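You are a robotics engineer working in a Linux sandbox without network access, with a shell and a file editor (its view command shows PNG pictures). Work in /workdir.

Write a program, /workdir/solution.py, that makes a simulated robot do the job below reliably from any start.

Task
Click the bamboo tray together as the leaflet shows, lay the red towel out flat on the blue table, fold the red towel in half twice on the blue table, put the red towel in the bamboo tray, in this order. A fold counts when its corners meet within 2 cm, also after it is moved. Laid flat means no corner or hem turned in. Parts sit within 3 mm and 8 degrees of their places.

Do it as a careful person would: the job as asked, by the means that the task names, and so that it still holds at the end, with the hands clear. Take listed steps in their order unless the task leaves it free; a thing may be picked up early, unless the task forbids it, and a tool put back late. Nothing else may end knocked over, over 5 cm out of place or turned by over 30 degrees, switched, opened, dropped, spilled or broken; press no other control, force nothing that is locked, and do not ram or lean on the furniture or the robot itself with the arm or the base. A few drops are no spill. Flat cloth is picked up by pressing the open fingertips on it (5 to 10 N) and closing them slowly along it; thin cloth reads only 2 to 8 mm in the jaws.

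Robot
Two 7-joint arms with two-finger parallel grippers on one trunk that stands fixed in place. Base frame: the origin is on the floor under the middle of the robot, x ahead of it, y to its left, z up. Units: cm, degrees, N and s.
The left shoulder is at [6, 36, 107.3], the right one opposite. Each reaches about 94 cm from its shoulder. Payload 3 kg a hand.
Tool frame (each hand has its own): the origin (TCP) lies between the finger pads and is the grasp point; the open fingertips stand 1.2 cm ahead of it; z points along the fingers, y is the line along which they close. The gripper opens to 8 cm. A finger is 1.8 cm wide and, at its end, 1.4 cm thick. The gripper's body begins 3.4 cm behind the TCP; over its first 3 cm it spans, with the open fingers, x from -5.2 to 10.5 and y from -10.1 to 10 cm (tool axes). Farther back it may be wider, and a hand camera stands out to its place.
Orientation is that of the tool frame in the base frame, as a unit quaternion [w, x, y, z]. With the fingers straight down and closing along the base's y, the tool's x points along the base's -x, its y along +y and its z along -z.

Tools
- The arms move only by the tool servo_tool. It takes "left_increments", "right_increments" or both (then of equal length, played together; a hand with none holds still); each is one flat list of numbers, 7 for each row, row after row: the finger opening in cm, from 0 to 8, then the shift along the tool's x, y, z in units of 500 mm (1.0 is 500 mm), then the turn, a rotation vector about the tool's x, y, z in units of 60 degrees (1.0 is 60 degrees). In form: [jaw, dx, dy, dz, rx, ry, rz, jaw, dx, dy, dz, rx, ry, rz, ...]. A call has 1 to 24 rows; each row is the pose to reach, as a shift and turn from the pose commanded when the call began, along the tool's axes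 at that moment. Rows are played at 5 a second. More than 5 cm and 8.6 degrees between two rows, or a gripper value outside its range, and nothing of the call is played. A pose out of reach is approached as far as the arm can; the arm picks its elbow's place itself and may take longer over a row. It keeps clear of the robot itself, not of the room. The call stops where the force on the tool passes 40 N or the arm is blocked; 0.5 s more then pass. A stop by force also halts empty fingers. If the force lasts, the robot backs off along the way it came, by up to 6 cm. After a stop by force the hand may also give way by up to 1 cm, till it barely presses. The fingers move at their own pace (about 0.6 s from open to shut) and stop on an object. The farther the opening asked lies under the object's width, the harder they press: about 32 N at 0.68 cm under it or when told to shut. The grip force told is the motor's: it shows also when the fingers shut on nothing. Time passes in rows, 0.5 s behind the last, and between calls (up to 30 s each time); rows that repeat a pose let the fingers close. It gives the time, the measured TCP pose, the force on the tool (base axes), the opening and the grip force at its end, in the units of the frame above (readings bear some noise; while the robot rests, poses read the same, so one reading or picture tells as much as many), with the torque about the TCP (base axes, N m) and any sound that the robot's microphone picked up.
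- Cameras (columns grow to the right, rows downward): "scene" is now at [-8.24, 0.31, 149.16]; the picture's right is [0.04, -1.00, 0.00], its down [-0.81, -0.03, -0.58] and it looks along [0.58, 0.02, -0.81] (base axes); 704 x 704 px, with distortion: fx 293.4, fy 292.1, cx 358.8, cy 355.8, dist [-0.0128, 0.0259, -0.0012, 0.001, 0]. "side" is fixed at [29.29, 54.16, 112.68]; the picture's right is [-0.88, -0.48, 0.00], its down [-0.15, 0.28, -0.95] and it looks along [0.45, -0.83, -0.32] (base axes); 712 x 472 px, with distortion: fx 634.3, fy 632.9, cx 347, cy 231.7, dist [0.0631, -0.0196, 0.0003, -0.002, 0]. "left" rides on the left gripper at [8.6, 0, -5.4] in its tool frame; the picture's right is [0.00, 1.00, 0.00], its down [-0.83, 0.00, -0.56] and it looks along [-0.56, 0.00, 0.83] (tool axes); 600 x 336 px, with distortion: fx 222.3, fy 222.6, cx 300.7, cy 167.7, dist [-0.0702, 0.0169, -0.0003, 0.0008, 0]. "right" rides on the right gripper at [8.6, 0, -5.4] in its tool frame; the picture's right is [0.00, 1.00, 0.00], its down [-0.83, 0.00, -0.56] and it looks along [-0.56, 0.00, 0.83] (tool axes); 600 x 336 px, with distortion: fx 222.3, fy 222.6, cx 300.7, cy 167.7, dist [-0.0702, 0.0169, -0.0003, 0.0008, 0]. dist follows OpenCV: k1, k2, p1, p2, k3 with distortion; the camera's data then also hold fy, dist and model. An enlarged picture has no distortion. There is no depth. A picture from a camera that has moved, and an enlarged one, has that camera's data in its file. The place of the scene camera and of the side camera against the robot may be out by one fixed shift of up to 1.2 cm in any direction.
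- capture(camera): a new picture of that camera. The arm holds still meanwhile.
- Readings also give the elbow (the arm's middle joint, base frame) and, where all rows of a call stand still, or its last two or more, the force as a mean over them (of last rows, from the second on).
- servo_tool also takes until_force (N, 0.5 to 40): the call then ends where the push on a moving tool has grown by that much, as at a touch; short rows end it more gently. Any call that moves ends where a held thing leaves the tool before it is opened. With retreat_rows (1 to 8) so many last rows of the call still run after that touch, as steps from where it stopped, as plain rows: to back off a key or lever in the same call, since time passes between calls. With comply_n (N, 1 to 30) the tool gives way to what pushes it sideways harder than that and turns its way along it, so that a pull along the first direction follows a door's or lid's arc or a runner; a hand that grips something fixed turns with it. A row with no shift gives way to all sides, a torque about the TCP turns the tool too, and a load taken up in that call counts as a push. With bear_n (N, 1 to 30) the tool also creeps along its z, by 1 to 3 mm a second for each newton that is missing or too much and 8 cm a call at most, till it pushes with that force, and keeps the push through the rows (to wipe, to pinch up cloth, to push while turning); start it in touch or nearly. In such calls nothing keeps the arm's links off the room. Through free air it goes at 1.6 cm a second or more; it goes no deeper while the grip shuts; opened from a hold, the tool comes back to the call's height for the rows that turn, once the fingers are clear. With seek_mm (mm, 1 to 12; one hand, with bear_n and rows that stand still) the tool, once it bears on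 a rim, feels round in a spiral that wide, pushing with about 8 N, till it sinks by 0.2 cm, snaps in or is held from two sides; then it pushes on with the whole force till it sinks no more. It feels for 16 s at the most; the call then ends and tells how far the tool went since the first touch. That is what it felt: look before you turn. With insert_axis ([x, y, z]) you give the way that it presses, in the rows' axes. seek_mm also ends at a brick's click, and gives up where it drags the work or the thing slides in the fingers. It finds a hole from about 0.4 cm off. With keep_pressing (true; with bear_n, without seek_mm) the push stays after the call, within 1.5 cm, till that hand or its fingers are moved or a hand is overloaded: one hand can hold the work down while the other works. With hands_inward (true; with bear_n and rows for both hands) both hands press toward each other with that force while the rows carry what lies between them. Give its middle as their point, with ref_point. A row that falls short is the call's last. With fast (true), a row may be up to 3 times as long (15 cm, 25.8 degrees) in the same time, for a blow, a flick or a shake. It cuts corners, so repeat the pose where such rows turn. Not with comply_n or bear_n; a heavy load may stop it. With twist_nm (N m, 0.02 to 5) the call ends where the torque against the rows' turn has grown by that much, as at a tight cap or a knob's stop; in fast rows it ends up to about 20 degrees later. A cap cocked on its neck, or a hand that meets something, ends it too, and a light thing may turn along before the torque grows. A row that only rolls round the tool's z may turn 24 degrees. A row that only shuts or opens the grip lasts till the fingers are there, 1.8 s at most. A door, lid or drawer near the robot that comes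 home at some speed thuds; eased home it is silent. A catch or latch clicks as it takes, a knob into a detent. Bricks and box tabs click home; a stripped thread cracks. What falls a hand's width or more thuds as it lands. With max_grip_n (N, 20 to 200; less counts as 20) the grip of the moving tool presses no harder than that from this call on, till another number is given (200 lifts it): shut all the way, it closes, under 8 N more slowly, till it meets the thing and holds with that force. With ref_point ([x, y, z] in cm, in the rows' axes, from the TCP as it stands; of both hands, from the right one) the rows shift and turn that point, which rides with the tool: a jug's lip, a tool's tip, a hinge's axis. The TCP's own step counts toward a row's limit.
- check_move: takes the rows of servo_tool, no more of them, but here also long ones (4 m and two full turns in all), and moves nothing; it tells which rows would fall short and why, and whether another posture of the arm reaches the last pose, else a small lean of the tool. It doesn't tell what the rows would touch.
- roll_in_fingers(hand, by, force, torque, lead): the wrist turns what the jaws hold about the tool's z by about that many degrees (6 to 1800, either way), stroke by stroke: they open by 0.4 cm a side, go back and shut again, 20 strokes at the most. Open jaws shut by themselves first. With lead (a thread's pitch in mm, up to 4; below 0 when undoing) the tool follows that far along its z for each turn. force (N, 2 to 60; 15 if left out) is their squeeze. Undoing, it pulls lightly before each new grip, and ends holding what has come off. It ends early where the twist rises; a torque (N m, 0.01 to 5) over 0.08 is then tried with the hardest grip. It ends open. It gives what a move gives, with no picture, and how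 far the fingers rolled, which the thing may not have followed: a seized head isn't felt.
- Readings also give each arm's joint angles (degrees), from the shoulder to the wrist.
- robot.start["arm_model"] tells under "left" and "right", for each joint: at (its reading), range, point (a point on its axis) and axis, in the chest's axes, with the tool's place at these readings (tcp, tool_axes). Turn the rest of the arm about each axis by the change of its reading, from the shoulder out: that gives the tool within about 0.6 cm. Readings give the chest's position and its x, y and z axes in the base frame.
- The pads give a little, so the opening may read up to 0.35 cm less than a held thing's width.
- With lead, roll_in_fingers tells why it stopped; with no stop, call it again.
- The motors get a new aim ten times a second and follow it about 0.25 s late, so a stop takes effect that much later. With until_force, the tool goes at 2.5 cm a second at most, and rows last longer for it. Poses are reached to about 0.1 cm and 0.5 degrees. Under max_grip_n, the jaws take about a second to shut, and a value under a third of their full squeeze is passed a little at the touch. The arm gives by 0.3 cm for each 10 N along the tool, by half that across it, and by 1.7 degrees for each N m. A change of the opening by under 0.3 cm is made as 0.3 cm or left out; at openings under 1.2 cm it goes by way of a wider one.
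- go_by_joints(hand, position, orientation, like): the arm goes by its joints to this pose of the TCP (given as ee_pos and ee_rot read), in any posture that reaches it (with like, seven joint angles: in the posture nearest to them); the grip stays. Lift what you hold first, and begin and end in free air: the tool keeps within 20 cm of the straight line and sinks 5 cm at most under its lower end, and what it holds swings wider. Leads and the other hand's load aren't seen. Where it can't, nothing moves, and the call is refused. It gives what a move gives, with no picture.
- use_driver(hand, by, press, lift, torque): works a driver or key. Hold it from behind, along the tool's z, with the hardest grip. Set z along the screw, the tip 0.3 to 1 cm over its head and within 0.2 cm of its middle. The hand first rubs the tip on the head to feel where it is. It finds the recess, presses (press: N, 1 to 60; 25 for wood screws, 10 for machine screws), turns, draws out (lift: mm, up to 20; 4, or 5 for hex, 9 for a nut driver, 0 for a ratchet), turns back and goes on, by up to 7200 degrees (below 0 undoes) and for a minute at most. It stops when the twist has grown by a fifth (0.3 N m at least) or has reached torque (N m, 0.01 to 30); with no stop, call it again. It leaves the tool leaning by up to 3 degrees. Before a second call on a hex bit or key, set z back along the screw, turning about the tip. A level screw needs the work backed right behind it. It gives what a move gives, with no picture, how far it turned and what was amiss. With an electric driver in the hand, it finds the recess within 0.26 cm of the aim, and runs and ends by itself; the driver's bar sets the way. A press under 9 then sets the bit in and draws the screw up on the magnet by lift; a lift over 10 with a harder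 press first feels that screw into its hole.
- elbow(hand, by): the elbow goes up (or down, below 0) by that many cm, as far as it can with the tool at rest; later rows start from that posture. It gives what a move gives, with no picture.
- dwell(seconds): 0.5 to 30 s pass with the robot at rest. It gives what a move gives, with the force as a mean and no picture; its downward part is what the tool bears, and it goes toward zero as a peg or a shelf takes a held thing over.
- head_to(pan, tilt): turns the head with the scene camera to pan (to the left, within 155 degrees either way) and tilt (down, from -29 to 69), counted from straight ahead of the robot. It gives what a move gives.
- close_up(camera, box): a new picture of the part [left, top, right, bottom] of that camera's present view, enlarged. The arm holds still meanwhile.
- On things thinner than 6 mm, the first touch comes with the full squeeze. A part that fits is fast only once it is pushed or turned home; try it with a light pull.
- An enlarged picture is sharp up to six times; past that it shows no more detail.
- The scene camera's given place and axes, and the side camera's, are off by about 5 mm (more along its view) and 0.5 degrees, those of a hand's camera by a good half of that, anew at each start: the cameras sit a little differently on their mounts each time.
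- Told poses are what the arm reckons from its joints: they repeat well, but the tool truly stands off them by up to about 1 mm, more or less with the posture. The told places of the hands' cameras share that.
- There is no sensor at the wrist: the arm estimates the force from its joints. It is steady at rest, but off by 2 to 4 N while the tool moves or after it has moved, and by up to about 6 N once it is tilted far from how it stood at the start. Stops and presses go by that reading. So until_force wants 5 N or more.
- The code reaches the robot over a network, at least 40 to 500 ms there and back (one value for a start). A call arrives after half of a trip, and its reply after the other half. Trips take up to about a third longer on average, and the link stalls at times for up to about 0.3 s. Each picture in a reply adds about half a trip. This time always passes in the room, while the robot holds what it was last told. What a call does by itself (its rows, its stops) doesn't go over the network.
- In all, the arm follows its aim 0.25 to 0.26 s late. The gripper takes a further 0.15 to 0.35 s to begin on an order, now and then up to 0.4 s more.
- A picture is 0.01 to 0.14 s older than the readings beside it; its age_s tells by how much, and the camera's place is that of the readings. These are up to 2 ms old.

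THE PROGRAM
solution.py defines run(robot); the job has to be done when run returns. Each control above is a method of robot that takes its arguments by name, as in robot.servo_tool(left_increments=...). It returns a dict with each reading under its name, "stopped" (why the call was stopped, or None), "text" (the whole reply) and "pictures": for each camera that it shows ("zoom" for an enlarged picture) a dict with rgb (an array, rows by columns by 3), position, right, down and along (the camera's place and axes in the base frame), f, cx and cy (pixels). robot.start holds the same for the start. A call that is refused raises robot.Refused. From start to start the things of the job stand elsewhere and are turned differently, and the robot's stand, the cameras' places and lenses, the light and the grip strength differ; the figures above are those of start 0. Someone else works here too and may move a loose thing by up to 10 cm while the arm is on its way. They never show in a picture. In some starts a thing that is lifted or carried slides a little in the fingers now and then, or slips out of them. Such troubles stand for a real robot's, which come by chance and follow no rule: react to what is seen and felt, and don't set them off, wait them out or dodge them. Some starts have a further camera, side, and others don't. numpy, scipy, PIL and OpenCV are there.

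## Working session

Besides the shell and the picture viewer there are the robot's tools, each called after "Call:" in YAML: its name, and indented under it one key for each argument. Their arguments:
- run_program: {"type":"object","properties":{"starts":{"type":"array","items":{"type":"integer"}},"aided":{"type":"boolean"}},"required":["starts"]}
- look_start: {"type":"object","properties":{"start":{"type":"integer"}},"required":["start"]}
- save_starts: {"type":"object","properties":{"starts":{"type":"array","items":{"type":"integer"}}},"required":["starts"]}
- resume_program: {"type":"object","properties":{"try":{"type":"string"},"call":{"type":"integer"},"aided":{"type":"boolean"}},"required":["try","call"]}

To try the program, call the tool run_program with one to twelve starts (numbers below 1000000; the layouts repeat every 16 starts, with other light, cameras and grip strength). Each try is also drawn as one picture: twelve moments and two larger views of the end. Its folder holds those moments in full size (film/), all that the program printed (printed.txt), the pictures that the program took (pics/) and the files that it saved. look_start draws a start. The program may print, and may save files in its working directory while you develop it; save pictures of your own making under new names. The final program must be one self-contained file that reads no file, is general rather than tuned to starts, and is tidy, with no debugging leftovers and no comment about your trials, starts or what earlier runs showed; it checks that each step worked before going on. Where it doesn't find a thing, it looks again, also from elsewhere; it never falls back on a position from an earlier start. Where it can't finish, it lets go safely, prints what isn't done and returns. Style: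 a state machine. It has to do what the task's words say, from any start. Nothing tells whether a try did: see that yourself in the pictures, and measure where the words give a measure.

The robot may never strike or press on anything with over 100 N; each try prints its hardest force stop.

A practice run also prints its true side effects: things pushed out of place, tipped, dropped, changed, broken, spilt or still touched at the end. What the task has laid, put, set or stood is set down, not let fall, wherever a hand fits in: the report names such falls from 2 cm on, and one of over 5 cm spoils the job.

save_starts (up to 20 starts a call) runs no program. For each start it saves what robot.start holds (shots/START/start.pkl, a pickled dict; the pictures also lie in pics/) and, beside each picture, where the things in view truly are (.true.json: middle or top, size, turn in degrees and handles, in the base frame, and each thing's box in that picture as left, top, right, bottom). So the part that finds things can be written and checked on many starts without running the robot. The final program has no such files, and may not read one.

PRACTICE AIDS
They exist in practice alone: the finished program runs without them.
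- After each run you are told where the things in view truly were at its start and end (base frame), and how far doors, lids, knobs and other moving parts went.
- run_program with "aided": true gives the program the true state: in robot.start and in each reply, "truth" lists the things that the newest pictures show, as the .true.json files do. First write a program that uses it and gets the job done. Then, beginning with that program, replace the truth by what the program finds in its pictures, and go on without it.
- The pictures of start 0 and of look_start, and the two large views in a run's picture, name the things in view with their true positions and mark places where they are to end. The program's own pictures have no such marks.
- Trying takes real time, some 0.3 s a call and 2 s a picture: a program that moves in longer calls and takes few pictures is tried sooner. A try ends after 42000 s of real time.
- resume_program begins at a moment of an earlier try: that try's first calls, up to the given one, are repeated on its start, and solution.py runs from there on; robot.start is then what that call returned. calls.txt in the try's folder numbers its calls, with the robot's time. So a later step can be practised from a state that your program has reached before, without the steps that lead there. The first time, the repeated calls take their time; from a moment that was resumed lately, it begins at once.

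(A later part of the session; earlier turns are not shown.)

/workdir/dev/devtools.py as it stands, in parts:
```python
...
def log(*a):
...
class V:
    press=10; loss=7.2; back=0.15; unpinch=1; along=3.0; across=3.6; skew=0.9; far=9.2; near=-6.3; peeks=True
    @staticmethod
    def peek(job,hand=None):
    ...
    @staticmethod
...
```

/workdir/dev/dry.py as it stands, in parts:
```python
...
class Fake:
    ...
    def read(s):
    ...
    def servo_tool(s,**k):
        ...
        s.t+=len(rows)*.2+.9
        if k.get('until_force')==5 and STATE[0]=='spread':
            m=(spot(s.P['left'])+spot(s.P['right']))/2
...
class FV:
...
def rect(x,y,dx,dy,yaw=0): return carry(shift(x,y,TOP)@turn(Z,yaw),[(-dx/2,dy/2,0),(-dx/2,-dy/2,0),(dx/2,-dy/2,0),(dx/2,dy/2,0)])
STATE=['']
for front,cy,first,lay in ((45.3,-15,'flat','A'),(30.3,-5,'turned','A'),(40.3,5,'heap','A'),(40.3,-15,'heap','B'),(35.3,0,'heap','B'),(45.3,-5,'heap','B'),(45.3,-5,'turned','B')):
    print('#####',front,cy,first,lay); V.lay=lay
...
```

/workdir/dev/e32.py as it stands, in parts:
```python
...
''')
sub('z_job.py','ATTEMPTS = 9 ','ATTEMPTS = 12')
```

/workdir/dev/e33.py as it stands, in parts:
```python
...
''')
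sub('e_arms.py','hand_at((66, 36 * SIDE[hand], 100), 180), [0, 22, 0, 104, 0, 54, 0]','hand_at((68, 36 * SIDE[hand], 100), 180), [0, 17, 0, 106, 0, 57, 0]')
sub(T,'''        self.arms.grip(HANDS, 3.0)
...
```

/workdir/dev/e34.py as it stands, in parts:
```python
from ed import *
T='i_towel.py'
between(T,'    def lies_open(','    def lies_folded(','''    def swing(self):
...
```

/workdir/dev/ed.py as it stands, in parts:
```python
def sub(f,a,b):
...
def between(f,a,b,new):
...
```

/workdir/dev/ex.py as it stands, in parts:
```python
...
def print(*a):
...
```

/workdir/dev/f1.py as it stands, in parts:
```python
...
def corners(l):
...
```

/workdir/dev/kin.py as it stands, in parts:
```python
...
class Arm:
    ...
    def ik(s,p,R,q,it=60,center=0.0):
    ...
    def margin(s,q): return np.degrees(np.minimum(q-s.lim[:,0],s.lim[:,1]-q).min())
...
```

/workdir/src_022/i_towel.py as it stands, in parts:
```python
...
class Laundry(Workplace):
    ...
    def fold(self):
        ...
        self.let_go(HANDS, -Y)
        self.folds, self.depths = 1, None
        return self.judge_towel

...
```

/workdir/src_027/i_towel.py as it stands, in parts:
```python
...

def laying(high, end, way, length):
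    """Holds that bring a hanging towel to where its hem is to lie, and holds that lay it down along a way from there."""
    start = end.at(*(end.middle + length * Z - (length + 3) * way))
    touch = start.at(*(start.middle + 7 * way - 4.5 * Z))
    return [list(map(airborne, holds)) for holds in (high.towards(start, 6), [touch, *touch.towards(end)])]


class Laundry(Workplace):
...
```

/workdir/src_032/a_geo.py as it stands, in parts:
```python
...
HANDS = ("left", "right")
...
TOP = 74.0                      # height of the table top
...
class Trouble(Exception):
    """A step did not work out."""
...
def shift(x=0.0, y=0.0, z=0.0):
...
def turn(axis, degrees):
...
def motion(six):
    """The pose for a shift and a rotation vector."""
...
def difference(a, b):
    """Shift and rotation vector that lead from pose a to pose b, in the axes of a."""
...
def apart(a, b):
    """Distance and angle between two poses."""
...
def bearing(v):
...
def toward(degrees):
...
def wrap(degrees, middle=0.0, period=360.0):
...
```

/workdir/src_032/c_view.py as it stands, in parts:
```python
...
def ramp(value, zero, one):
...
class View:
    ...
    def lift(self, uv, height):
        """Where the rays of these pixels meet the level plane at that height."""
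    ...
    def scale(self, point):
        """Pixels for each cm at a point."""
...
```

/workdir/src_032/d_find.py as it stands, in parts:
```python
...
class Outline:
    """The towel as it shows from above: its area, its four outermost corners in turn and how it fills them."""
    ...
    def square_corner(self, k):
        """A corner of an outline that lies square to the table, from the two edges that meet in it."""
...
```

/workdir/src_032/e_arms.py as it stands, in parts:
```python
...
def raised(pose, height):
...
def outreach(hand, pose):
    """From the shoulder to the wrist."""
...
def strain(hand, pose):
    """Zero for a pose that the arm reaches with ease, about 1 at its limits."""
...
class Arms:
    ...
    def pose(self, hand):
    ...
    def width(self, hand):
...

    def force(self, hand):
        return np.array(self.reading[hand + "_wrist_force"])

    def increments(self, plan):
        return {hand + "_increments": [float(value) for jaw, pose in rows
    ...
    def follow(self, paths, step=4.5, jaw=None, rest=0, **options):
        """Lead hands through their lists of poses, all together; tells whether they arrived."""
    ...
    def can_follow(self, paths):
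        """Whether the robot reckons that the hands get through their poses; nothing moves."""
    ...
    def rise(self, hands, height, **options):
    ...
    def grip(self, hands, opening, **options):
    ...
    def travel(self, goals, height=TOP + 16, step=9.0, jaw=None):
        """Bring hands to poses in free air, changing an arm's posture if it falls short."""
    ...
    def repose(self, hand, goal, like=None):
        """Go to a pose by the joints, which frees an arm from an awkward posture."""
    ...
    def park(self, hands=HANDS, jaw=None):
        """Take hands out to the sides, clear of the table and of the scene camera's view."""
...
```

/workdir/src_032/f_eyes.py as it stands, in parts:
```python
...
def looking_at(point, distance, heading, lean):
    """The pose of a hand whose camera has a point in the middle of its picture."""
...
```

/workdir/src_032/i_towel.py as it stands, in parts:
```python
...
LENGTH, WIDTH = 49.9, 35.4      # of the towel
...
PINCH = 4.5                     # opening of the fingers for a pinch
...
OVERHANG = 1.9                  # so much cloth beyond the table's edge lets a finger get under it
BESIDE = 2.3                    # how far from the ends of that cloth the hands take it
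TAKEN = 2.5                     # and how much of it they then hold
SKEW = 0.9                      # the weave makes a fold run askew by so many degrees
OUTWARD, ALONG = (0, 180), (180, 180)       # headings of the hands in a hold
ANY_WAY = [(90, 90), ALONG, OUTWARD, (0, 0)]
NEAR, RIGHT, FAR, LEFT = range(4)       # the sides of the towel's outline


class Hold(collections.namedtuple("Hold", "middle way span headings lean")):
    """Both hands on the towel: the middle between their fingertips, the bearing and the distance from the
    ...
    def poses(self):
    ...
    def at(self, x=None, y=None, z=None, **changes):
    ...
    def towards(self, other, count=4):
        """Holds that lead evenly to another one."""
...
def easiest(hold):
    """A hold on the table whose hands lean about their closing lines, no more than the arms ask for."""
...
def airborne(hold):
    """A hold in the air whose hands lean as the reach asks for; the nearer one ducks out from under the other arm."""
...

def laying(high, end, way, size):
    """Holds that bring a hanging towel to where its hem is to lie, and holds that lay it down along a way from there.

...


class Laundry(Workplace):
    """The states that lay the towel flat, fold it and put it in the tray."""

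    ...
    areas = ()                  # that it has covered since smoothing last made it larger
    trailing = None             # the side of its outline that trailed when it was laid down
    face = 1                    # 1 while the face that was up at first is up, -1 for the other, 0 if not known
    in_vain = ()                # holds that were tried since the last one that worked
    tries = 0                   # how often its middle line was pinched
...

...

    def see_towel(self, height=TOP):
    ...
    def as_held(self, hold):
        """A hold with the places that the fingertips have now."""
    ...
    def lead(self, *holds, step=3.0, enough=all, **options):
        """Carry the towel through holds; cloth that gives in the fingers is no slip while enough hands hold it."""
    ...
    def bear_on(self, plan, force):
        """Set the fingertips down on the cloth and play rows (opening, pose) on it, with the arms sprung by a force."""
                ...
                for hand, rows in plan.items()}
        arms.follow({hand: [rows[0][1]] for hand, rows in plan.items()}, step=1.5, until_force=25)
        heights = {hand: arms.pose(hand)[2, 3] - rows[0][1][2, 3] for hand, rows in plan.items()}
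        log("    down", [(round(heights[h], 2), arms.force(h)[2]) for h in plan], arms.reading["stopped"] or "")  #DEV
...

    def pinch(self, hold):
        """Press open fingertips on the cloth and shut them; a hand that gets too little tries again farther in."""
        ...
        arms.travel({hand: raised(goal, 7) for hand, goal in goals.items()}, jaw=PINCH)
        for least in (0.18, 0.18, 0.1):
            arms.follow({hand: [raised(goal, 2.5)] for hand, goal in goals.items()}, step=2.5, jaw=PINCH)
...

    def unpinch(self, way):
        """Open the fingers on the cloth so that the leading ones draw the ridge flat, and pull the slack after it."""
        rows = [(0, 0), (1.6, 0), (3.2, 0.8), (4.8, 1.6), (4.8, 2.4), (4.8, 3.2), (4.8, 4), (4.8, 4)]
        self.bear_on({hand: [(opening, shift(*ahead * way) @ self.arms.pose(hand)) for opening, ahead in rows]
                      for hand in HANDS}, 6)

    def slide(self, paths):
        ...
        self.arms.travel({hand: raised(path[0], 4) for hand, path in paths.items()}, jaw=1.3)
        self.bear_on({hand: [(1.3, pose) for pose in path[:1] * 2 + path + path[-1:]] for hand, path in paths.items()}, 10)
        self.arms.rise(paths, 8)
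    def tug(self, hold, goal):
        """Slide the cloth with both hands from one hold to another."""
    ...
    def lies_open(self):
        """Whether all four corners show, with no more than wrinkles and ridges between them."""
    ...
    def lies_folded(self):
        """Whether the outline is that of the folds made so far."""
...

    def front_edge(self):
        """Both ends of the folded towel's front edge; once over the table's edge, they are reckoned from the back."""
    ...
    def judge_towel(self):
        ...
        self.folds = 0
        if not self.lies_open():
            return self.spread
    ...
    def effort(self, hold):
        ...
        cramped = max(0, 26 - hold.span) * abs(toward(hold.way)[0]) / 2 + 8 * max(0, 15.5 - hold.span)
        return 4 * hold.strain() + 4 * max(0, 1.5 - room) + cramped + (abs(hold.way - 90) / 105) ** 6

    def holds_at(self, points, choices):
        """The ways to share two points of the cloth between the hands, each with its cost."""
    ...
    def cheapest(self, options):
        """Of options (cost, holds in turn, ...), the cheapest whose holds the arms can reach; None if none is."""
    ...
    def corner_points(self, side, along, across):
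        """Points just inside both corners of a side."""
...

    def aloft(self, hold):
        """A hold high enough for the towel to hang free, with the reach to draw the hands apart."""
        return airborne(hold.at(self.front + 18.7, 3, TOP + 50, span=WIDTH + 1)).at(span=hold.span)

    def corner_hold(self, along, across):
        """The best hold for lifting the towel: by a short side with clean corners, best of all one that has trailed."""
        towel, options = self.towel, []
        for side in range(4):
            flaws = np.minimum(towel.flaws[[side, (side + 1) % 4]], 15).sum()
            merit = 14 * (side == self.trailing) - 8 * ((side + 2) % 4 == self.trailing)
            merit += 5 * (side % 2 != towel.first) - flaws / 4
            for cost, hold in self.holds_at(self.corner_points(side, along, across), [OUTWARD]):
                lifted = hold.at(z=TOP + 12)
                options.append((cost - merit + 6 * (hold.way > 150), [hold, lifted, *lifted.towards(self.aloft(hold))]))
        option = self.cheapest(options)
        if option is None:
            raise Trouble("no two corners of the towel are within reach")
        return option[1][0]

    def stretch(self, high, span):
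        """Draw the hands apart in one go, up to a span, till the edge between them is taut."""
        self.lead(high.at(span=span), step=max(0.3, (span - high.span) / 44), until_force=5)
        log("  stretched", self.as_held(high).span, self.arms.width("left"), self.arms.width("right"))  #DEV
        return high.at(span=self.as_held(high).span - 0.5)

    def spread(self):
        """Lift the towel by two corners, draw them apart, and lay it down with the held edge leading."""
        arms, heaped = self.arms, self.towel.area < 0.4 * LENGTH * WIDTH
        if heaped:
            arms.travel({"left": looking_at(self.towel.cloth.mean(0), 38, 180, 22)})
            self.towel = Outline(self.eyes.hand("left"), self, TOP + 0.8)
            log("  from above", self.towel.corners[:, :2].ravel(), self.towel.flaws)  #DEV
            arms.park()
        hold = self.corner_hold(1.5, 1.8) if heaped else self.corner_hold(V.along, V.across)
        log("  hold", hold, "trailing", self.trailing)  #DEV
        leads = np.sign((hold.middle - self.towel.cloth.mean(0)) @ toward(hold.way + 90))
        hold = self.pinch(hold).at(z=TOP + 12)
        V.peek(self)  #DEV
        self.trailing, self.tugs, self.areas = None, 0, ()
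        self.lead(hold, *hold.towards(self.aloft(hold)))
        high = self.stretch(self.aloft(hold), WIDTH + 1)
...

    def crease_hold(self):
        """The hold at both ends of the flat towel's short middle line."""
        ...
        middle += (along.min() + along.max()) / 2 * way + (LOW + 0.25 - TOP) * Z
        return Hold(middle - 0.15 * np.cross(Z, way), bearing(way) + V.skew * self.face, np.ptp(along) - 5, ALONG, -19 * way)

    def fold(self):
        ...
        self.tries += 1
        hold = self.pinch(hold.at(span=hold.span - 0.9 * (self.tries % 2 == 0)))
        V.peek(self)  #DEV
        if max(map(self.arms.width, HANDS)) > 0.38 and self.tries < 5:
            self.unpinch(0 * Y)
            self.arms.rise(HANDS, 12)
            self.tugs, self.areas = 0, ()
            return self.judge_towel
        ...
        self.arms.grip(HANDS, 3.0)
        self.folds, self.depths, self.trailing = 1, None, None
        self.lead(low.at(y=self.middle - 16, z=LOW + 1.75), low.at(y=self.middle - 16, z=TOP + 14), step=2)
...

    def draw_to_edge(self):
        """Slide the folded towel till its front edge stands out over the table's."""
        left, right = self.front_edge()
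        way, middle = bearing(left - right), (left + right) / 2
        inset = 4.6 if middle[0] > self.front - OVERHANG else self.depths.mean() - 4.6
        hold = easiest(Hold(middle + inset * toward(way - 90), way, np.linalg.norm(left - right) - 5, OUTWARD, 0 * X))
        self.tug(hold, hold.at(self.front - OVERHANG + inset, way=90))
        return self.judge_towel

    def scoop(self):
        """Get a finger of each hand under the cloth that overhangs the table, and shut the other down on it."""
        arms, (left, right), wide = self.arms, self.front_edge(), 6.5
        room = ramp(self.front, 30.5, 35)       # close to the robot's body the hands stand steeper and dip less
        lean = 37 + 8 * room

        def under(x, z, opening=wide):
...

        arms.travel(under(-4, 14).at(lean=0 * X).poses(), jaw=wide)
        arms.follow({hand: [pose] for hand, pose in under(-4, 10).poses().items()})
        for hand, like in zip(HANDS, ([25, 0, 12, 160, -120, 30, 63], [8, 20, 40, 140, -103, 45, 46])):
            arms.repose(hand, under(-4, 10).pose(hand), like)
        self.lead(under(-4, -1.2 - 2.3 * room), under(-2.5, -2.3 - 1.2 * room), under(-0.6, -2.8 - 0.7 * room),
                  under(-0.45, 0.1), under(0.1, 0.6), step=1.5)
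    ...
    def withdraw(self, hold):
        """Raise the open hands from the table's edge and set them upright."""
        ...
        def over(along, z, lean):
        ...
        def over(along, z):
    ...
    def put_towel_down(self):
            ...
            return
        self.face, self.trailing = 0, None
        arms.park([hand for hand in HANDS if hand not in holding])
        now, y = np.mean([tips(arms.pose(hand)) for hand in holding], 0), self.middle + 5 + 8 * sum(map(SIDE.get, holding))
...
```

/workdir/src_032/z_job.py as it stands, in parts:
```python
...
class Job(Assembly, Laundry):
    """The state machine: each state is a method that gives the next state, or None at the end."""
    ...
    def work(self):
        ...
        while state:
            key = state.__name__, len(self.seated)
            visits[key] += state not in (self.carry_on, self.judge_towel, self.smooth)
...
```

```bash
cd /workdir/dev && cat > e35.py <<'EOF'
from ed import *
F='i_towel.py'
sub(F,'''SKEW = 0.9                      # the weave makes a fold run askew by so many degrees
''','''HEM = 0.7                       # width of the white hem, which does not show beyond the table's edge
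AHEAD = 3.0                     # where, along the table, the open towel is handled
''')
sub(F,'''NEAR, RIGHT, FAR, LEFT = range(4)       # the sides of the towel's outline
''','')
between(F,'def laying(','class Laundry','''def laying(high, end, way, length):
    """Holds that bring a hanging towel over the place of its hem, and holds that lay it down along a way from there."""
    start = end.at(*(end.middle - (length + 4) * way)[:2], TOP + length + 1.5)
    return list(map(airborne, high.towards(start, 6))), [*map(airborne, start.towards(end, 5)[:-1]), end]


''')
between(F,'    trailing = None ','    in_vain = ()','''    trailed = False             # whether its front edge trailed when it was laid down
    spread_area = 0.0           # that it covered when it was last lifted by its corners
''')
sub(F,'''        arms.follow({hand: [rows[0][1]] for hand, rows in plan.items()}, step=1.5, until_force=25)
''','''        arms.follow({hand: [raised(rows[0][1], height) for height in (0.6, 0.35, 0.15, 0)] for hand, rows in plan.items()},
                    step=1.5, until_force=25)
''')
sub(F,'def pinch(self, hold):','def pinch(self, hold, thicknesses=(0.18, 0.18, 0.1)):')
sub(F,'for least in (0.18, 0.18, 0.1):','for least in thicknesses:')
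sub(F,'''    def unpinch(self, way):
        """Open the fingers on the cloth so that the leading ones draw the ridge flat, and pull the slack after it."""
        rows = [(0, 0), (1.6, 0), (3.2, 0.8), (4.8, 1.6), (4.8, 2.4), (4.8, 3.2), (4.8, 4), (4.8, 4)]
        self.bear_on({hand: [(opening, shift(*ahead * way) @ self.arms.pose(hand)) for opening, ahead in rows]
                      for hand in HANDS}, 6)
''','''    def unpinch(self):
        """Open the fingers on the cloth, so that they draw its ridge flat."""
        self.bear_on({hand: [(opening, self.arms.pose(hand)) for opening in (0, 1.6, 3.2, 4.8, 4.8, 4.8)] for hand in HANDS}, 6)
        self.arms.rise(HANDS, 12)
''')
sub(F,'for hand, path in paths.items()}, 10)','for hand, path in paths.items()}, 8)')
between(F,'    def front_edge(self):','        if not self.lies_open():','''    def hem_in_front(self):
        """The length of the towel's edge that its front side is, if that lies straight and with both corners; else 0."""
        towel = self.towel
        square = abs(wrap(bearing(towel.corners[0] - towel.corners[1]) - 90)) < 40
        return sum(size for size in (WIDTH, LENGTH) if square and -5 < towel.sides[0] - size < 2 and max(towel.flaws[:2]) < 12)

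    def front_edge(self):
        """Both ends of the towel's front edge; once a folded one is over the table's edge, they are reckoned from the back."""
        front, back = (np.array([self.towel.square_corner(k) for k in corners]) for corners in ((0, 1), (3, 2)))
        if not self.folds:
            return np.where(front[:, :1] < self.front + 0.5, front - HEM * X, self.towel.corners[:2])
        if self.depths is None:
            self.depths = back[:, 0] - front[:, 0]
        elif front[:, 0].min() < self.front + 0.5:
            front[:, 0] = back[:, 0] - self.depths
        return front

    def judge_towel(self):
        """Go on from how the towel lies."""
        self.see_towel()
        if self.folds and not self.lies_folded():
            self.folds = 0
        self.trailed = self.trailed and self.hem_in_front()
        if self.folds or self.trailed:
            log("  front edge", *self.front_edge(), "depth", self.depths, "front", self.front)  #DEV
            if any(abs(self.front - OVERHANG - end[0]) > 0.7 for end in self.front_edge()):
                return self.draw_to_edge
            return (self.lay_out, self.fold_again, self.stow)[self.folds]
''')
sub(F,'''        return 4 * hold.strain() + 4 * max(0, 1.5 - room) + cramped''','''        cramped += sum(max(0, 39 - np.linalg.norm(outreach(hand, hold.pose(hand)))) / 3 for hand in HANDS)
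        return 4 * hold.strain() + 4 * max(0, 1.5 - room) + cramped''')
between(F,'    def aloft(self, hold):','    def crease_hold(self):','''    def aloft(self, hold):
        """A hold in front of the robot that is high enough for the towel to hang free."""
        return airborne(hold.at(self.front + 10, AHEAD, TOP + 50, way=90))

    def corner_hold(self, along, across):
        """The best hold for lifting the towel: by a short side with clean corners, and so that it gets turned over."""
        towel, options = self.towel, []
        for side in range(4):
            merit = 5 * (side % 2 != towel.first) - np.minimum(towel.flaws[[side, (side + 1) % 4]], 15).sum() / 4
            for cost, hold in self.holds_at(self.corner_points(side, along, across), [OUTWARD]):
                turns_over = (hold.middle - towel.cloth.mean(0)) @ toward(hold.way + 90) > 0
                lifted = hold.at(z=TOP + 12)
                options.append((cost - merit - 8 * turns_over + 6 * (hold.way > 150),
                                [hold, lifted, *lifted.towards(self.aloft(hold))]))
        option = self.cheapest(options)
        if option is None:
            raise Trouble("no two corners of the towel are within reach")
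        return option[1][0]

    def stretch(self, high, span):
        """Draw the hands apart in one go, up to a span, till the edge between them is taut."""
        if span < high.span + 0.3:
            return high
        self.lead(high.at(span=span), step=max(0.2, (span - high.span) / 44), until_force=5)
        log("  stretched", self.as_held(high).span, self.arms.width("left"), self.arms.width("right"), self.arms.reading["stopped"] or "")  #DEV
        return high.at(span=self.as_held(high).span - 0.3)

    def spread(self):
        """Lift the towel by two corners and lay it down away from the robot, so that a free hem comes to lie in front."""
        arms, heaped = self.arms, self.towel.area < 0.4 * LENGTH * WIDTH
        if abs(self.towel.area - self.spread_area) > 100:
            self.spread_area, self.in_vain = self.towel.area, ()
        if heaped:
            arms.travel({"left": looking_at(self.towel.cloth.mean(0), 38, 180, 22)})
            self.towel = Outline(self.eyes.hand("left"), self, TOP + 0.8)
            log("  from above", self.towel.corners[:, :2].ravel(), self.towel.flaws)  #DEV
            arms.park()
        hold = self.corner_hold(1.5, 1.8) if heaped else self.corner_hold(V.along, V.across)
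        log("  hold", hold)  #DEV
        hold = self.pinch(hold).at(z=TOP + 12)
        V.peek(self)  #DEV
        self.lead(hold, *hold.towards(self.aloft(hold)))
        edge = WIDTH if hold.span < WIDTH else LENGTH
        high = self.stretch(self.aloft(hold), edge - 7)
        V.peek(self)  #DEV
        height = 41 if heaped else LENGTH + WIDTH - edge - 1
        run = min(33, height - 3)
        start = high.at(self.front - 1, z=TOP + height)
        end = airborne(start.at(*(start.middle + run * (X - Z))))
        self.lead(airborne(start), rest=5)
        self.lead(*map(airborne, start.towards(end)), end.at(z=TOP + 3), step=2.5, enough=any)
        arms.grip(HANDS, PINCH)
        arms.rise(HANDS, 12)
        self.trailed, self.tugs, self.areas = True, 0, ()
        return self.judge_towel

    def lay_out(self):
        """Take the towel by the hem that overhangs the table, let it hang out, and lay it down at full length."""
        arms, edge, hold = self.arms, self.hem_in_front(), self.scoop()
        self.trailed, self.in_vain = False, ()
        self.lead(hold.at(self.front + 3, z=TOP + 20, lean=-15 * X), self.aloft(hold))
        high = self.stretch(self.aloft(hold), edge - 2 * BESIDE - 0.3)
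        V.peek(self)  #DEV
        across = high.at(self.front + 19.3, z=TOP + 1.2, way=0)
        manners = [(airborne(across.at(y=y)), Y) for y in (33, 30.5, 28)]
        manners += [(easiest(across.at(y=y)), -Y) for y in (-3, -0.5, -5.5)]
        manners += [(high.at(self.front + 4.5, self.middle + 2, TOP + 1.9, lean=-38 * X), -X)]
        for end, way in manners if edge == WIDTH else manners[-1:]:
            there, down = laying(high, end, way, LENGTH + WIDTH - edge - TAKEN)
            beyond = end.at(*(end.middle + 3.5 * way))
            if arms.can_follow({hand: [hold.pose(hand) for hold in [*there, *down, beyond]] for hand in HANDS}):
                break
        log("  lay", end, way)  #DEV
        self.lead(*there, rest=5)
        log("  there", *[(self.arms.reading[h + "_elbow"], np.round(self.arms.reading[h + "_joint angles"]).astype(int).tolist()) for h in HANDS])  #DEV
        self.lead(*down, step=2.5, enough=any)
        V.peek(self, "left")  #DEV
        arms.grip(HANDS, 1.3)
        self.lead(beyond, step=1.5)
        self.withdraw(beyond) if way[0] else arms.rise(HANDS, 12)
        return self.judge_towel

''')
sub(F,'middle - 0.15 * np.cross(Z, way), bearing(way) + V.skew * self.face,','middle - 0.1 * np.cross(Z, way), bearing(way),')
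sub(F,'hold = self.pinch(hold.at(span=hold.span - 0.9 * (self.tries % 2 == 0)))','hold = self.pinch(hold.at(span=hold.span - 0.9 * (self.tries % 2 == 0)), [0.12])')
sub(F,'''            self.unpinch(0 * Y)
            self.arms.rise(HANDS, 12)
''','''            self.unpinch()
''')
sub(F,'self.folds, self.depths, self.trailing = 1, None, None','self.folds, self.depths = 1, None')
between(F,'    def draw_to_edge(self):','    def scoop(self):','''    def draw_to_edge(self):
        """Slide the towel till its front edge stands out over the table's."""
        left, right = self.front_edge()
        way, middle = bearing(left - right), (left + right) / 2
        if self.folds:
            inset, y = 4.6 if middle[0] > self.front - OVERHANG else self.depths.mean() - 4.6, None
        else:
            inset, y = max(4.6, self.front + 2.7 - min(left[0], right[0])), np.clip(middle[1], AHEAD - 3, AHEAD + 1)
        span = min(np.linalg.norm(left - right), WIDTH + 3) - 5
        hold = easiest(Hold(middle + inset * toward(way - 90), way, span, OUTWARD, 0 * X))
        self.tug(hold, hold.at(self.front - OVERHANG + inset, y, way=90))
        return self.judge_towel

''')
sub(F,'''        self.face, self.trailing = 0, None
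''','''        self.trailed = False
''')
sub('z_job.py','key = state.__name__, len(self.seated)','key = state.__name__, len(self.seated), self.folds')
sub('e_arms.py','''    def force(self, hand):
        return np.array(self.reading[hand + "_wrist_force"])

''','''    def force(self, hand): return np.array(self.reading[hand + "_wrist_force"])  #DEV
''')
EOF
python3 e35.py && sed -i 's/across=3.6; skew=0.9;/across=4.5;/' devtools.py && cat > x1.py <<'EOF'
def run(robot):
    import time
    t=time.time(); h=int(np.asarray(robot.start['pictures']['scene']['rgb'],np.int64).sum())
    V.cap=330; log('variant',0)
    try: Job(robot).work()
    except Exception as e: log(traceback.format_exc()[-700:])
    log('END real',time.time()-t,'cpu',time.process_time())
EOF
python3 build.py final; grep -n "def lift" -A6 ../src/*.py; grep -n "\.lift\b\|lift(" ../src/*.py
```

```text
unused [] ['lift'] []
unbound ['V']
../src/c_view.py:53:    def lift(self, uv, height):
../src/c_view.py-54-        """Where the rays of these pixels meet the level plane at that height."""
../src/c_view.py-55-        uv = np.asarray(uv, float)
../src/c_view.py-56-        rays = np.concatenate([(uv - self.centre) / self.f, np.ones_like(uv[..., :1])], -1) @ self.camera[:3, :3].T
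../src/c_view.py-57-        return spot(self.camera) + rays * (height - self.camera[2, 3]) / np.minimum(rays[..., 2:], -0.02)
../src/c_view.py-58-
../src/c_view.py-59-    def scale(self, point):
../src/c_view.py:53:    def lift(self, uv, height):
```

```bash
cd /workdir/dev && grep -ln "\.lift(" *.py | head -20 | tr '\n' ' '; python3 - <<'EOF'
from ed import *
between('c_view.py','    def lift(self, uv, height):','    def scale(self, point):','')
EOF
cat > k6.py <<'EOF'
from kin import *
import subprocess,glob
exec(''.join(l for f in sorted(glob.glob('/workdir/src/[a-z]_*.py')) for l in open(f) if '#DEV' not in l))
A=arms(); np.set_printoptions(precision=0,suppress=True,linewidth=200)
L=[38,23,7,157,-134,47,87]; R=[19,24,23,158,-134,52,82]
def track(holds,q0):
    out={}
    for hand,q in zip(HANDS,q0):
        a=A[hand]; q=np.radians(q); prev=holds[0].pose(hand); worst=99; fail=None
        for i,h in enumerate(holds):
            P=h.pose(hand); n=max(1,int((apart(prev,P)/[5,10]).max()+1))
            for k in range(n):
                Q=prev@motion(difference(prev,P)*(k+1)/n); q,ok=a.ik(Q[:3,3],Q[:3,:3],q,14,0.05)
                if not ok: q,ok=a.ik(Q[:3,3],Q[:3,:3],q,30,0)
                if not ok and fail is None: fail=i
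                worst=min(worst,a.margin(q))
            prev=P
        out[hand]=(fail,round(worst),np.degrees(q).round().astype(int).tolist(),round(max(np.linalg.norm(outreach(hand,h.pose(hand))) for h in holds)))
    return out
for front in (30.3,35.3,40.3,45.3):
  lean=37+8*ramp(front,30.5,35); middle=.73*front-21
  for span in (30.8,45.3):
    for y in (0,4):
        h=Hold(np.array([front-2.5,y,TOP-3])+turn(Y,-lean)[:3,0]*3.25,90,span,OUTWARD,-lean*X)
        print(front,span,'scoop',y,track([h]*4,(L,R)))
    high=airborne(h.at(front+10,3,TOP+50)); up=[h,h,h.at(front+3,z=TOP+20,lean=-15*X),high]
    across = high.at(front + 19.3, z=TOP + 1.2, way=0)
    manners = [(airborne(across.at(y=y)), Y) for y in (33, 30.5, 28)]
    manners += [(easiest(across.at(y=y)), -Y) for y in (-3, -0.5, -5.5)]
    manners += [(high.at(front + 4.5, middle + 2, TOP + 1.9, lean=-38 * X), -X)]
    for end,way in manners if span<40 else manners[-1:]:
        there,down=laying(high,end,way,47.4 if span<40 else 33); beyond=end.at(*(end.middle+3.5*way))
        print('   ',end.middle,way,track(up+there+down+[beyond],(L,R)),'lean start',there[-1].lean.ravel())
EOF
python3 k6.py
```

```text
t11.py t7.py t9.py 30.3 30.8 scoop 0 {'left': (None, 14, [34, 21, 12, 160, -131, 40, 85], 29), 'right': (None, 13, [16, 23, 27, 161, -131, 45, 80], 29)}
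30.3 30.8 scoop 4 {'left': (None, 10, [30, 19, 11, 164, -139, 41, 89], 26), 'right': (None, 18, [20, 25, 29, 156, -124, 45, 77], 32)}
    [50. 33. 75.] [0. 1. 0.] {'left': (2, 0, [12, 38, -11, 116, 15, 28, -191], 71), 'right': (None, 4, [76, 59, -9, 80, 35, 25, 43], 71)} lean start [-35.  33.  -0. -35. -50.   0.]
    [50. 30. 75.] [0. 1. 0.] {'left': (2, 0, [14, 38, -11, 116, 15, 28, -188], 71), 'right': (None, 3, [75, 55, -8, 87, 36, 22, 40], 69)} lean start [-37.  36.  -0. -37. -50.   0.]
    [50. 28. 75.] [0. 1. 0.] {'left': (2, 0, [16, 38, -11, 116, 14, 28, -185], 71), 'right': (None, 1, [74, 52, -6, 93, 38, 19, 36], 67)} lean start [-41.  41.  -0. -41. -50.   0.]
    [50. -3. 75.] [-0. -1. -0.] {'left': (2, 0, [164, -98, -95, 75, -96, 83, -114], 73), 'right': (None, 4, [75, 24, -18, 154, 27, -3, 32], 79)} lean start [ -2.  -0.  -0.  -2. -50.   0.]
    [50. -0. 75.] [-0. -1. -0.] {'left': (2, 0, [164, -93, -101, 79, -91, 79, -114], 72), 'right': (9, 0, [18, 99, -10, 6, 53, 163, 84], 81)} lean start [ -2.  -0.  -0.  -2. -50.   0.]
    [50. -6. 75.] [-0. -1. -0.] {'left': (2, 0, [164, -99, -93, 72, -98, 84, -114], 75), 'right': (None, 4, [70, 23, -14, 157, 32, -6, 25], 77)} lean start [ -0.  -0.  -0.   0. -50.   0.]
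    [35.  3. 76.] [-1. -0. -0.] {'left': (2, 0, [116, 54, -45, 174, 5, -33, -7], 71), 'right': (None, 1, [130, 56, -57, 169, -13, -30, 10], 71)} lean start [-51.  11.  -0. -54. -16.   0.]
30.3 45.3 scoop 0 {'left': (None, 7, [27, 19, 9, 167, -145, 43, 91], 24), 'right': (None, 7, [9, 20, 23, 167, -145, 46, 85], 24)}
30.3 45.3 scoop 4 {'left': (None, 4, [23, 18, 5, 170, -155, 44, 93], 22), 'right': (None, 10, [13, 21, 26, 164, -137, 45, 83], 26)}
    [35.  3. 76.] [-1. -0. -0.] {'left': (2, 0, [-115, -12, 149, 170, -153, 35, 99], 71), 'right': (2, 0, [114, 55, -44, 174, 5, -33, -7], 70)} lean start [-0.  0. -0. -4. -1.  0.]
35.3 30.8 scoop 0 {'left': (None, 17, [34, 23, 10, 157, -134, 48, 86], 31), 'right': (None, 16, [17, 25, 25, 158, -134, 53, 81], 31)}
35.3 30.8 scoop 4 {'left': (None, 13, [31, 22, 8, 161, -141, 49, 89], 28), 'right': (None, 20, [20, 27, 27, 154, -128, 52, 78], 33)}
    [55. 33. 75.] [0. 1. 0.] {'left': (None, 3, [3, 43, -4, 105, 5, 33, -183], 71), 'right': (None, 8, [72, 63, -9, 73, 33, 29, 42], 73)} lean start [-44.  38.  -0. -44. -50.   0.]
    [55. 30. 75.] [0. 1. 0.] {'left': (None, 3, [5, 43, -3, 104, 4, 33, -181], 71), 'right': (None, 6, [71, 58, -8, 80, 35, 26, 38], 71)} lean start [-46.  41.  -0. -46. -50.   0.]
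    [55. 28. 75.] [0. 1. 0.] {'left': (None, 3, [6, 43, -2, 104, 3, 33, -178], 71), 'right': (None, 4, [70, 55, -7, 87, 38, 23, 34], 69)} lean start [-50.  46.  -0. -50. -50.   0.]
    [55. -3. 75.] [-0. -1. -0.] {'left': (None, 3, [46, 61, -15, 73, 11, 39, -149], 74), 'right': (None, 10, [79, 31, -23, 151, 29, -11, 31], 79)} lean start [-14.  -3.  -0. -14. -50.   0.]
    [55. -0. 75.] [-0. -1. -0.] {'left': (None, 3, [44, 59, -14, 79, 11, 36, -151], 73), 'right': (9, 0, [13, 99, -12, 6, 48, 162, 78], 81)} lean start [-14.  -3.  -0. -14. -50.   0.]
    [55. -6. 75.] [-0. -1. -0.] {'left': (None, 3, [53, 63, -21, 76, 10, 28, -143], 73), 'right': (None, 10, [71, 29, -15, 152, 39, -15, 19], 77)} lean start [-12.  -2.  -0. -12. -50.   0.]
    [40.  7. 76.] [-1. -0. -0.] {'left': (14, 0, [96, 53, -44, 174, 2, -33, -21], 71), 'right': (None, 6, [119, 54, -56, 161, -10, -26, 0], 72)} lean start [-65.  11.  -0. -67. -21.   0.]
35.3 45.3 scoop 0 {'left': (None, 10, [28, 21, 6, 164, -147, 50, 91], 26), 'right': (None, 9, [10, 22, 20, 165, -148, 53, 85], 26)}
35.3 45.3 scoop 4 {'left': (None, 7, [24, 20, 2, 167, -156, 52, 93], 25), 'right': (None, 13, [14, 23, 23, 161, -140, 53, 83], 29)}
    [40.  7. 76.] [-1. -0. -0.] {'left': (2, 0, [65, 48, -32, 174, 4, -33, -44], 71), 'right': (14, 0, [104, 49, -44, 168, 8, -33, -21], 71)} lean start [-12.   1.  -0. -17.  -5.   0.]
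40.3 30.8 scoop 0 {'left': (None, 23, [30, 25, 7, 151, -138, 44, 83], 33), 'right': (None, 22, [13, 26, 22, 152, -138, 48, 77], 33)}
40.3 30.8 scoop 4 {'left': (None, 19, [26, 23, 6, 155, -145, 45, 86], 31), 'right': (None, 25, [17, 28, 23, 149, -132, 49, 74], 36)}
    [60. 33. 75.] [0. 1. 0.] {'left': (None, 10, [-3, 50, 3, 91, -4, 40, -178], 71), 'right': (None, 14, [67, 68, -9, 63, 31, 34, 42], 76)} lean start [-55.  43.  -0. -55. -50.   0.]
    [60. 30. 75.] [0. 1. 0.] {'left': (None, 10, [-1, 50, 3, 91, -4, 40, -176], 72), 'right': (None, 13, [66, 63, -7, 72, 32, 30, 38], 74)} lean start [-54.  45.  -0. -54. -50.   0.]
    [60. 28. 75.] [0. 1. 0.] {'left': (None, 10, [1, 50, 4, 90, -4, 40, -174], 74), 'right': (None, 12, [65, 59, -6, 79, 34, 27, 34], 72)} lean start [-53.  46.  -0. -53. -50.   0.]
    [60. -3. 75.] [-0. -1. -0.] {'left': (None, 10, [42, 67, -14, 66, 1, 32, -142], 76), 'right': (9, 0, [9, 99, -12, 6, 44, 160, 70], 80)} lean start [-24.  -4.  -0. -24. -50.   0.]
    [60. -0. 75.] [-0. -1. -0.] {'left': (None, 10, [41, 64, -13, 72, 0, 29, -143], 74), 'right': (9, 17, [76, 34, -26, 142, 22, -6, 34], 81)} lean start [-25.  -5.  -0. -25. -50.   0.]
    [60. -6. 75.] [-0. -1. -0.] {'left': (None, 10, [43, 71, -14, 59, 1, 36, -141], 77), 'right': (None, 17, [65, 32, -15, 145, 45, -12, 8], 77)} lean start [-24.  -3.  -0. -24. -50.   0.]
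    [45. 10. 76.] [-1. -0. -0.] {'left': (14, 0, [69, 45, -36, 171, 3, -33, -44], 74), 'right': (9, 0, [48, 99, -6, 6, -52, 156, -84], 78)} lean start [-70.   8.  -0. -66. -23.   0.]
40.3 45.3 scoop 0 {'left': (None, 12, [23, 22, 4, 157, -151, 46, 88], 29), 'right': (None, 13, [6, 24, 18, 158, -151, 49, 82], 29)}
40.3 45.3 scoop 4 {'left': (None, 4, [19, 22, 2, 160, -160, 47, 90], 28), 'right': (None, 19, [10, 25, 20, 155, -144, 48, 79], 31)}
    [45. 10. 76.] [-1. -0. -0.] {'left': (14, 0, [21, 36, -10, 174, 3, -33, -77], 71), 'right': (None, 0, [96, 47, -42, 159, 10, -33, -31], 71)} lean start [-22.   1.  -0. -31. -10.   0.]
45.3 30.8 scoop 0 {'left': (None, 23, [27, 27, 6, 145, -141, 40, 80], 36), 'right': (None, 23, [11, 28, 20, 146, -141, 44, 73], 36)}
45.3 30.8 scoop 4 {'left': (None, 16, [22, 26, 5, 148, -148, 41, 83], 34), 'right': (None, 30, [14, 30, 21, 142, -134, 45, 71], 39)}
    [65. 33. 75.] [0. 1. 0.] {'left': (None, 16, [-10, 55, 11, 85, -15, 31, -172], 75), 'right': (None, 21, [70, 74, -18, 56, 32, 31, 44], 77)} lean start [-56.  41.  -0. -56. -50.   0.]
    [65. 30. 75.] [0. 1. 0.] {'left': (None, 16, [-8, 54, 11, 87, -16, 28, -169], 76), 'right': (None, 20, [72, 68, -19, 67, 36, 25, 39], 74)} lean start [-55.  43.  -0. -55. -50.   0.]
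    [65. 28. 75.] [0. 1. 0.] {'left': (9, 16, [-6, 54, 10, 87, -15, 28, -168], 78), 'right': (13, 0, [42, 91, 74, 32, 100, -33, -106], 72)} lean start [-55.  44.  -0. -55. -50.   0.]
    [65. -3. 75.] [-0. -1. -0.] {'left': (None, 14, [34, 85, -7, 30, -6, 49, -143], 80), 'right': (9, 0, [13, 99, -11, 6, 32, 159, 60], 80)} lean start [-36.  -6.  -0. -36. -50.   0.]
    [65. -0. 75.] [-0. -1. -0.] {'left': (None, 12, [32, 75, -5, 48, -8, 40, -143], 78), 'right': (9, 0, [19, 99, -11, 6, 24, 159, 57], 82)} lean start [-35.  -7.  -0. -35. -50.   0.]
    [65. -6. 75.] [-0. -1. -0.] {'left': (15, 16, [38, 81, -11, 38, -1, 45, -142], 81), 'right': (None, 14, [62, 34, -19, 140, 35, -8, 13], 78)} lean start [-34.  -5.  -0. -34. -50.   0.]
    [50. 14. 76.] [-1. -0. -0.] {'left': (9, 0, [15, 99, -2, 6, -35, 171, -106], 78), 'right': (9, 17, [102, 54, -54, 140, -21, -16, 0], 84)} lean start [-70.   5.  -0. -66. -24.   0.]
45.3 45.3 scoop 0 {'left': (None, 10, [19, 25, 4, 150, -154, 41, 85], 33), 'right': (None, 10, [3, 26, 17, 151, -153, 44, 78], 33)}
45.3 45.3 scoop 4 {'left': (None, 2, [14, 24, 2, 152, -162, 42, 87], 31), 'right': (None, 18, [7, 27, 19, 148, -146, 44, 76], 34)}
    [50. 14. 76.] [-1. -0. -0.] {'left': (14, 0, [-10, 36, 8, 167, 2, -33, -97], 71), 'right': (None, 6, [98, 53, -52, 149, -10, -27, -14], 71)} lean start [-36.  -0.  -0. -45. -15.   0.]
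```

```bash
cd /workdir/dev && cat > e36.py <<'EOF'
from ed import *
F='i_towel.py'
sub(F,'return airborne(hold.at(self.front + 10, AHEAD, TOP + 50, way=90))','return airborne(hold.at(52, AHEAD, TOP + 50, way=90))')
sub(F,'self.lead(hold.at(self.front + 3, z=TOP + 20, lean=-15 * X), self.aloft(hold))','self.lead(hold.at(48, z=TOP + 20, lean=-15 * X), self.aloft(hold))')
sub(F,'''        manners += [(high.at(self.front + 4.5, self.middle + 2, TOP + 1.9, lean=-38 * X), -X)]
''','''        manners += [(easiest(high.at(self.front + 4.5, self.middle + 2)), -X)]
''')
sub(F,'''        self.withdraw(beyond) if way[0] else arms.rise(HANDS, 12)
''','''        arms.rise(HANDS, 12)
''')
sub(F,'np.clip(middle[1], AHEAD - 3, AHEAD + 1)','np.clip(middle[1], AHEAD - 3, AHEAD)')
sub(F,'AHEAD = 3.0 ','AHEAD = 2.5 ')
s=open('dry.py').read()
i=s.index('for front,cy,first,lay in'); s=s[:i]+'''for front,cy,first,lay in ((45.3,-15,'flat','A'),(30.3,-5,'heap','A'),(40.3,5,'heap','A'),(35.3,0,'heap','A'),(40.3,-15,'long','B'),(45.3,-5,'heap','A'),(30.3,-5,'long','B')):
    print('#####',front,cy,first,lay); V.lay=lay
    robot=Fake(); job=Job(robot); job.table=shift(front,cy,TOP); job.seated=[0,1,2,3]; job.calibrated=True; job.leaflet=shift(front+44,cy,TOP); job.tray=shift(front+14.5,job.middle-50,TOP)@turn(Z,90); m=job.middle
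    poly=[{'flat':rect(front+23,cy+25,35.4,49.9,4),'long':rect(front+18,10,26,49.9,2),'heap':rect(front+24,cy+20,20,19)}[first]]
    job.eyes.scene=lambda x,y: FV(poly[0]); job.eyes.hand=lambda h: FV(poly[0]); job.follow_tray=lambda: None; job.slide_tray=lambda g: setattr(job,'tray',g)
    state=job.judge_towel; n=0; ns=0; E=35.4 if lay=='A' else 49.9
    while state and n<30 and STATE[0]!='stow' or n==0:
        STATE[0]=name=state.__name__; n+=1
        if name!='judge_towel': print('==',name,round(robot.t))
        if name=='fold_again': poly[0]=rect(front+18,m,30,25)
        state=state()
        if name=='spread': poly[0]=rect(front+24,5,30,E,14)
        if name in('smooth','drag'): poly[0]=rect(front+20,m+5,35.4,49.9)
        if name=='lay_out': poly[0]=rect(front+19.3,9,35.4,48.5,1)
        if name=='fold': poly[0]=rect(front+20.3,m,35.4,25,2)
        if name=='fold_again': poly[0]=rect(front+11.5,m,17.7,25)
        if name=='draw_to_edge': poly[0]=rect(front-1.9+17.7/job.folds,m,35.4/job.folds,25) if job.folds else rect(front-1.2+16,2,32,E)
    print(round(robot.t),robot.worst)
'''
s=s.replace("if k.get('until_force')==5 and STATE[0]=='spread':","if 0:")
open('dry.py','w').write(s)
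EOF
python3 e36.py && python3 dry.py q 2>&1 | tr '\n' ' ' | sed 's/#####/\n#####/g' | cut -c1-900
```

```text
##### 45.3 -15 flat A == drag 0 == fold 13    BODY fold left 0.3 [80.45  1.71 76.06]    BODY fold left 0.3 [80.45 -0.29 76.06]    BODY fold left 0.3 [80.45 -0.29 76.06] == draw_to_edge 40 == fold_again 53 == draw_to_edge 88 == stow 101 101 {('drag', 'right'): (np.float64(0.9), array([ 85., -11.,  75.]), -13), ('judge_towel', 'right'): (np.float64(0.3), array([ 83., -11.,  96.]), -18), ('fold', 'right'): (np.float64(0.8), array([ 50.,  34., 102.]), -58), ('fold', 'left'): (np.float64(1.1), array([80., -4., 78.]), -28), ('judge_towel', 'left'): (np.float64(1.0), array([80., -4., 96.]), -28), ('fold_again', 'left'): (np.float64(0.8), array([43., 22., 87.]), 69)} 
##### 30.3 -5 heap A == spread 0 == draw_to_edge 40 == lay_out 54 == smooth 93 == fold 105    BODY fold left 0.3 [65.45 -9.24 76.06]    BODY fold left 0.3 [ 65.45 -11.24  76.06]    BODY fold left 0.3 [ 65.45 -11.24  76.06] == draw_to_edge 132 == fold_again 144 == draw_to_edge 178 == stow 190 190 {('lay_out', 'left'): (np.float64(3.9), array([28., 17., 87.]), 50), ('lay_out', 'right'): (np.float64(1.6), array([ 28., -13.,  87.]), 45), ('fold_again', 'left'): (np.float64(0.7), array([28., 11., 87.]), 42)} 
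##### 40.3 5 heap A == spread 0 == draw_to_edge 40 == lay_out 54 == smooth 92 == fold 105    BODY fold left 0.3 [75.45 -1.94 76.06]    BODY fold left 0.3 [75.45 -3.94 76.06]    BODY fold left 0.3 [75.45 -3.94 76.06] == draw_to_edge 132 == fold_again 144 == draw_to_edge 179 == stow 191 191 {('lay_out', 'left'): (np.float64(1.1), array([38., 17., 87.]), 60), ('lay_out', 'right'): (np.float64(0.6), array([44., 36., 76.]), -62), ('judge_towel', 'right'): (np.float64(0.5), array([44., 36., 96.]), -62), ('fold', 'left'): (np.float64(0.3), array([75., -7., 78.]), -32), ('fold_again', 'left'): (np.float64(1.5), array([38., 18., 87.]), 61)} 
##### 35.3 0 heap A == spread 0 == draw_to_edge 40 == lay_out 54 == smooth 93 == fold 104    BODY fold left 0.3 [70.45 -5.59 76.06]    BODY fold left 0.3 [70.45 -7.59 76.06]    BODY fold left 0.3 [70.45 -7.59 76.06] == draw_to_edge 132 == fold_again 144 == draw_to_edge 178 == stow 190 190 {('lay_out', 'left'): (np.float64(2.8), array([33., 17., 87.]), 55), ('lay_out', 'right'): (np.float64(1.0), array([ 33., -13.,  87.]), 50), ('fold_again', 'left'): (np.float64(1.6), array([33., 15., 87.]), 52)} 
##### 40.3 -15 long B == spread 0 == draw_to_edge 29 == lay_out 43 == smooth 76 == fold 88    BODY fold left 0.3 [75.45 -1.94 76.06]    BODY fold left 0.3 [75.45 -3.94 76.06]    BODY fold left 0.3 [75.45 -3.94 76.06] == draw_to_edge 115 == fold_again 128 == draw_to_edge 162 == stow 174 174 {('lay_out', 'left'): (np.float64(4.0), array([38., 25., 87.]), 70), ('lay_out', 'right'): (np.float64(2.3), array([ 38., -21.,  87.]), 64), ('fold', 'left'): (np.float64(0.3), array([75., -7., 78.]), -32), ('fold_again', 'left'): (np.float64(1.5), array([38., 18., 87.]), 61)} 
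##### 45.3 -5 heap A == spread 0 == draw_to_edge 40 == lay_out 54 == smooth 93 == fold 104    BODY fold left 0.3 [80.45  1.71 76.06]    BODY fold left 0.3 [80.45 -0.29 76.06]    BODY fold left 0.3 [80.45 -0.29 76.06] == draw_to_edge 132 == fold_again 144 == draw_to_edge 179 == stow 192 192 {('lay_out', 'right'): (np.float64(0.8), array([49., 36., 76.]), -59), ('judge_towel', 'right'): (np.float64(0.9), array([ 65., -15.,  96.]), -108), ('smooth', 'right'): (np.float64(1.0), array([ 65., -14.,  90.]), -109), ('fold', 'right'): (np.float64(0.8), array([ 50.,  34., 102.]), -58), ('fold', 'left'): (np.float64(1.1), array([80., -4., 78.]), -28), ('judge_towel', 'left'): (np.float64(1.0), array([80., -4., 96.]), -28), ('fold_again', 'left'): (np.float64(0.8), array([43., 22., 87.]), 69)} 
##### 30.3 -5 long B == spread 0 == draw_to_edge 37 == lay_out 51 == smooth 84 == fold 96    BODY fold left 0.3 [65.45 -9.24 76.06]    BODY fold left 0.3 [ 65.45 -11.24  76.06]    BODY fold left 0.3 [ 65.45 -11.24  76.06] == draw_to_edge 123 == fold_again 136 == draw_to_edge 170 == stow 182 182 {('lay_out', 'left'): (np.float64(10.0), array([28., 25., 87.]), 63), ('lay_out', 'right'): (np.float64(6.4), array([ 28., -21.,  87.]), 55), ('fold_again', 'left'): (np.float64(0.7), array([28., 11., 87.]), 42)} 
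```

```bash
cd /workdir/dev && python3 - <<'EOF'
from ed import *
F='i_towel.py'
sub(F,'''        arms.travel(under(-4, 14).at(lean=0 * X).poses(), jaw=wide)
        arms.follow({hand: [pose] for hand, pose in under(-4, 10).poses().items()})
''','''        ready = under(-4, 10).at(span=LENGTH / 2 - 2 * BESIDE)
        arms.travel(ready.at(z=ready.middle[2] + 4, lean=0 * X).poses(), jaw=wide)
        arms.follow({hand: [pose] for hand, pose in ready.poses().items()})
''')
sub(F,'arms.repose(hand, under(-4, 10).pose(hand), like)','arms.repose(hand, ready.pose(hand), like)')
sub(F,'''        self.lead(under(-4, -1.2 - 2.3 * room), under(-2.5''','''        self.lead(under(-4, 2), under(-4, -1.2 - 2.3 * room), under(-2.5''')
EOF
python3 dry.py q 2>&1 | grep -v "==\|BODY" | cut -c1-330
```

```text
##### 45.3 -15 flat A
101 {('drag', 'right'): (np.float64(0.9), array([ 85., -11.,  75.]), -13), ('judge_towel', 'right'): (np.float64(0.3), array([ 83., -11.,  96.]), -18), ('fold', 'right'): (np.float64(0.8), array([ 50.,  34., 102.]), -58), ('fold', 'left'): (np.float64(1.1), array([80., -4., 78.]), -28), ('judge_towel', 'left'): (np.float64(1.0),
##### 30.3 -5 heap A
191 {('lay_out', 'left'): (np.float64(2.0), array([28., 17., 79.]), 50), ('lay_out', 'right'): (np.float64(0.6), array([ 28., -13.,  79.]), 45), ('fold_again', 'left'): (np.float64(0.7), array([28., 11., 87.]), 42)}
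##### 40.3 5 heap A
191 {('lay_out', 'right'): (np.float64(0.6), array([44., 36., 76.]), -62), ('judge_towel', 'right'): (np.float64(0.5), array([44., 36., 96.]), -62), ('fold', 'left'): (np.float64(0.3), array([75., -7., 78.]), -32), ('fold_again', 'left'): (np.float64(1.5), array([38., 19., 87.]), 61)}
##### 35.3 0 heap A
191 {('lay_out', 'left'): (np.float64(1.1), array([33., 17., 79.]), 55), ('fold_again', 'left'): (np.float64(1.5), array([33., 15., 87.]), 52)}
##### 40.3 -15 long B
175 {('lay_out', 'left'): (np.float64(1.8), array([38., 25., 79.]), 70), ('lay_out', 'right'): (np.float64(0.8), array([ 38., -21.,  79.]), 64), ('fold', 'left'): (np.float64(0.3), array([75., -7., 78.]), -32), ('fold_again', 'left'): (np.float64(1.5), array([38., 19., 87.]), 61)}
##### 45.3 -5 heap A
193 {('lay_out', 'right'): (np.float64(0.8), array([49., 36., 76.]), -59), ('judge_towel', 'right'): (np.float64(0.9), array([ 65., -15.,  96.]), -108), ('smooth', 'right'): (np.float64(1.0), array([ 65., -14.,  90.]), -109), ('fold', 'right'): (np.float64(0.8), array([ 50.,  34., 102.]), -58), ('fold', 'left'): (np.float64(1.1)
##### 30.3 -5 long B
183 {('lay_out', 'left'): (np.float64(6.0), array([28., 25., 79.]), 63), ('lay_out', 'right'): (np.float64(3.7), array([ 28., -21.,  79.]), 55), ('fold_again', 'left'): (np.float64(0.7), array([28., 11., 87.]), 42)}
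```

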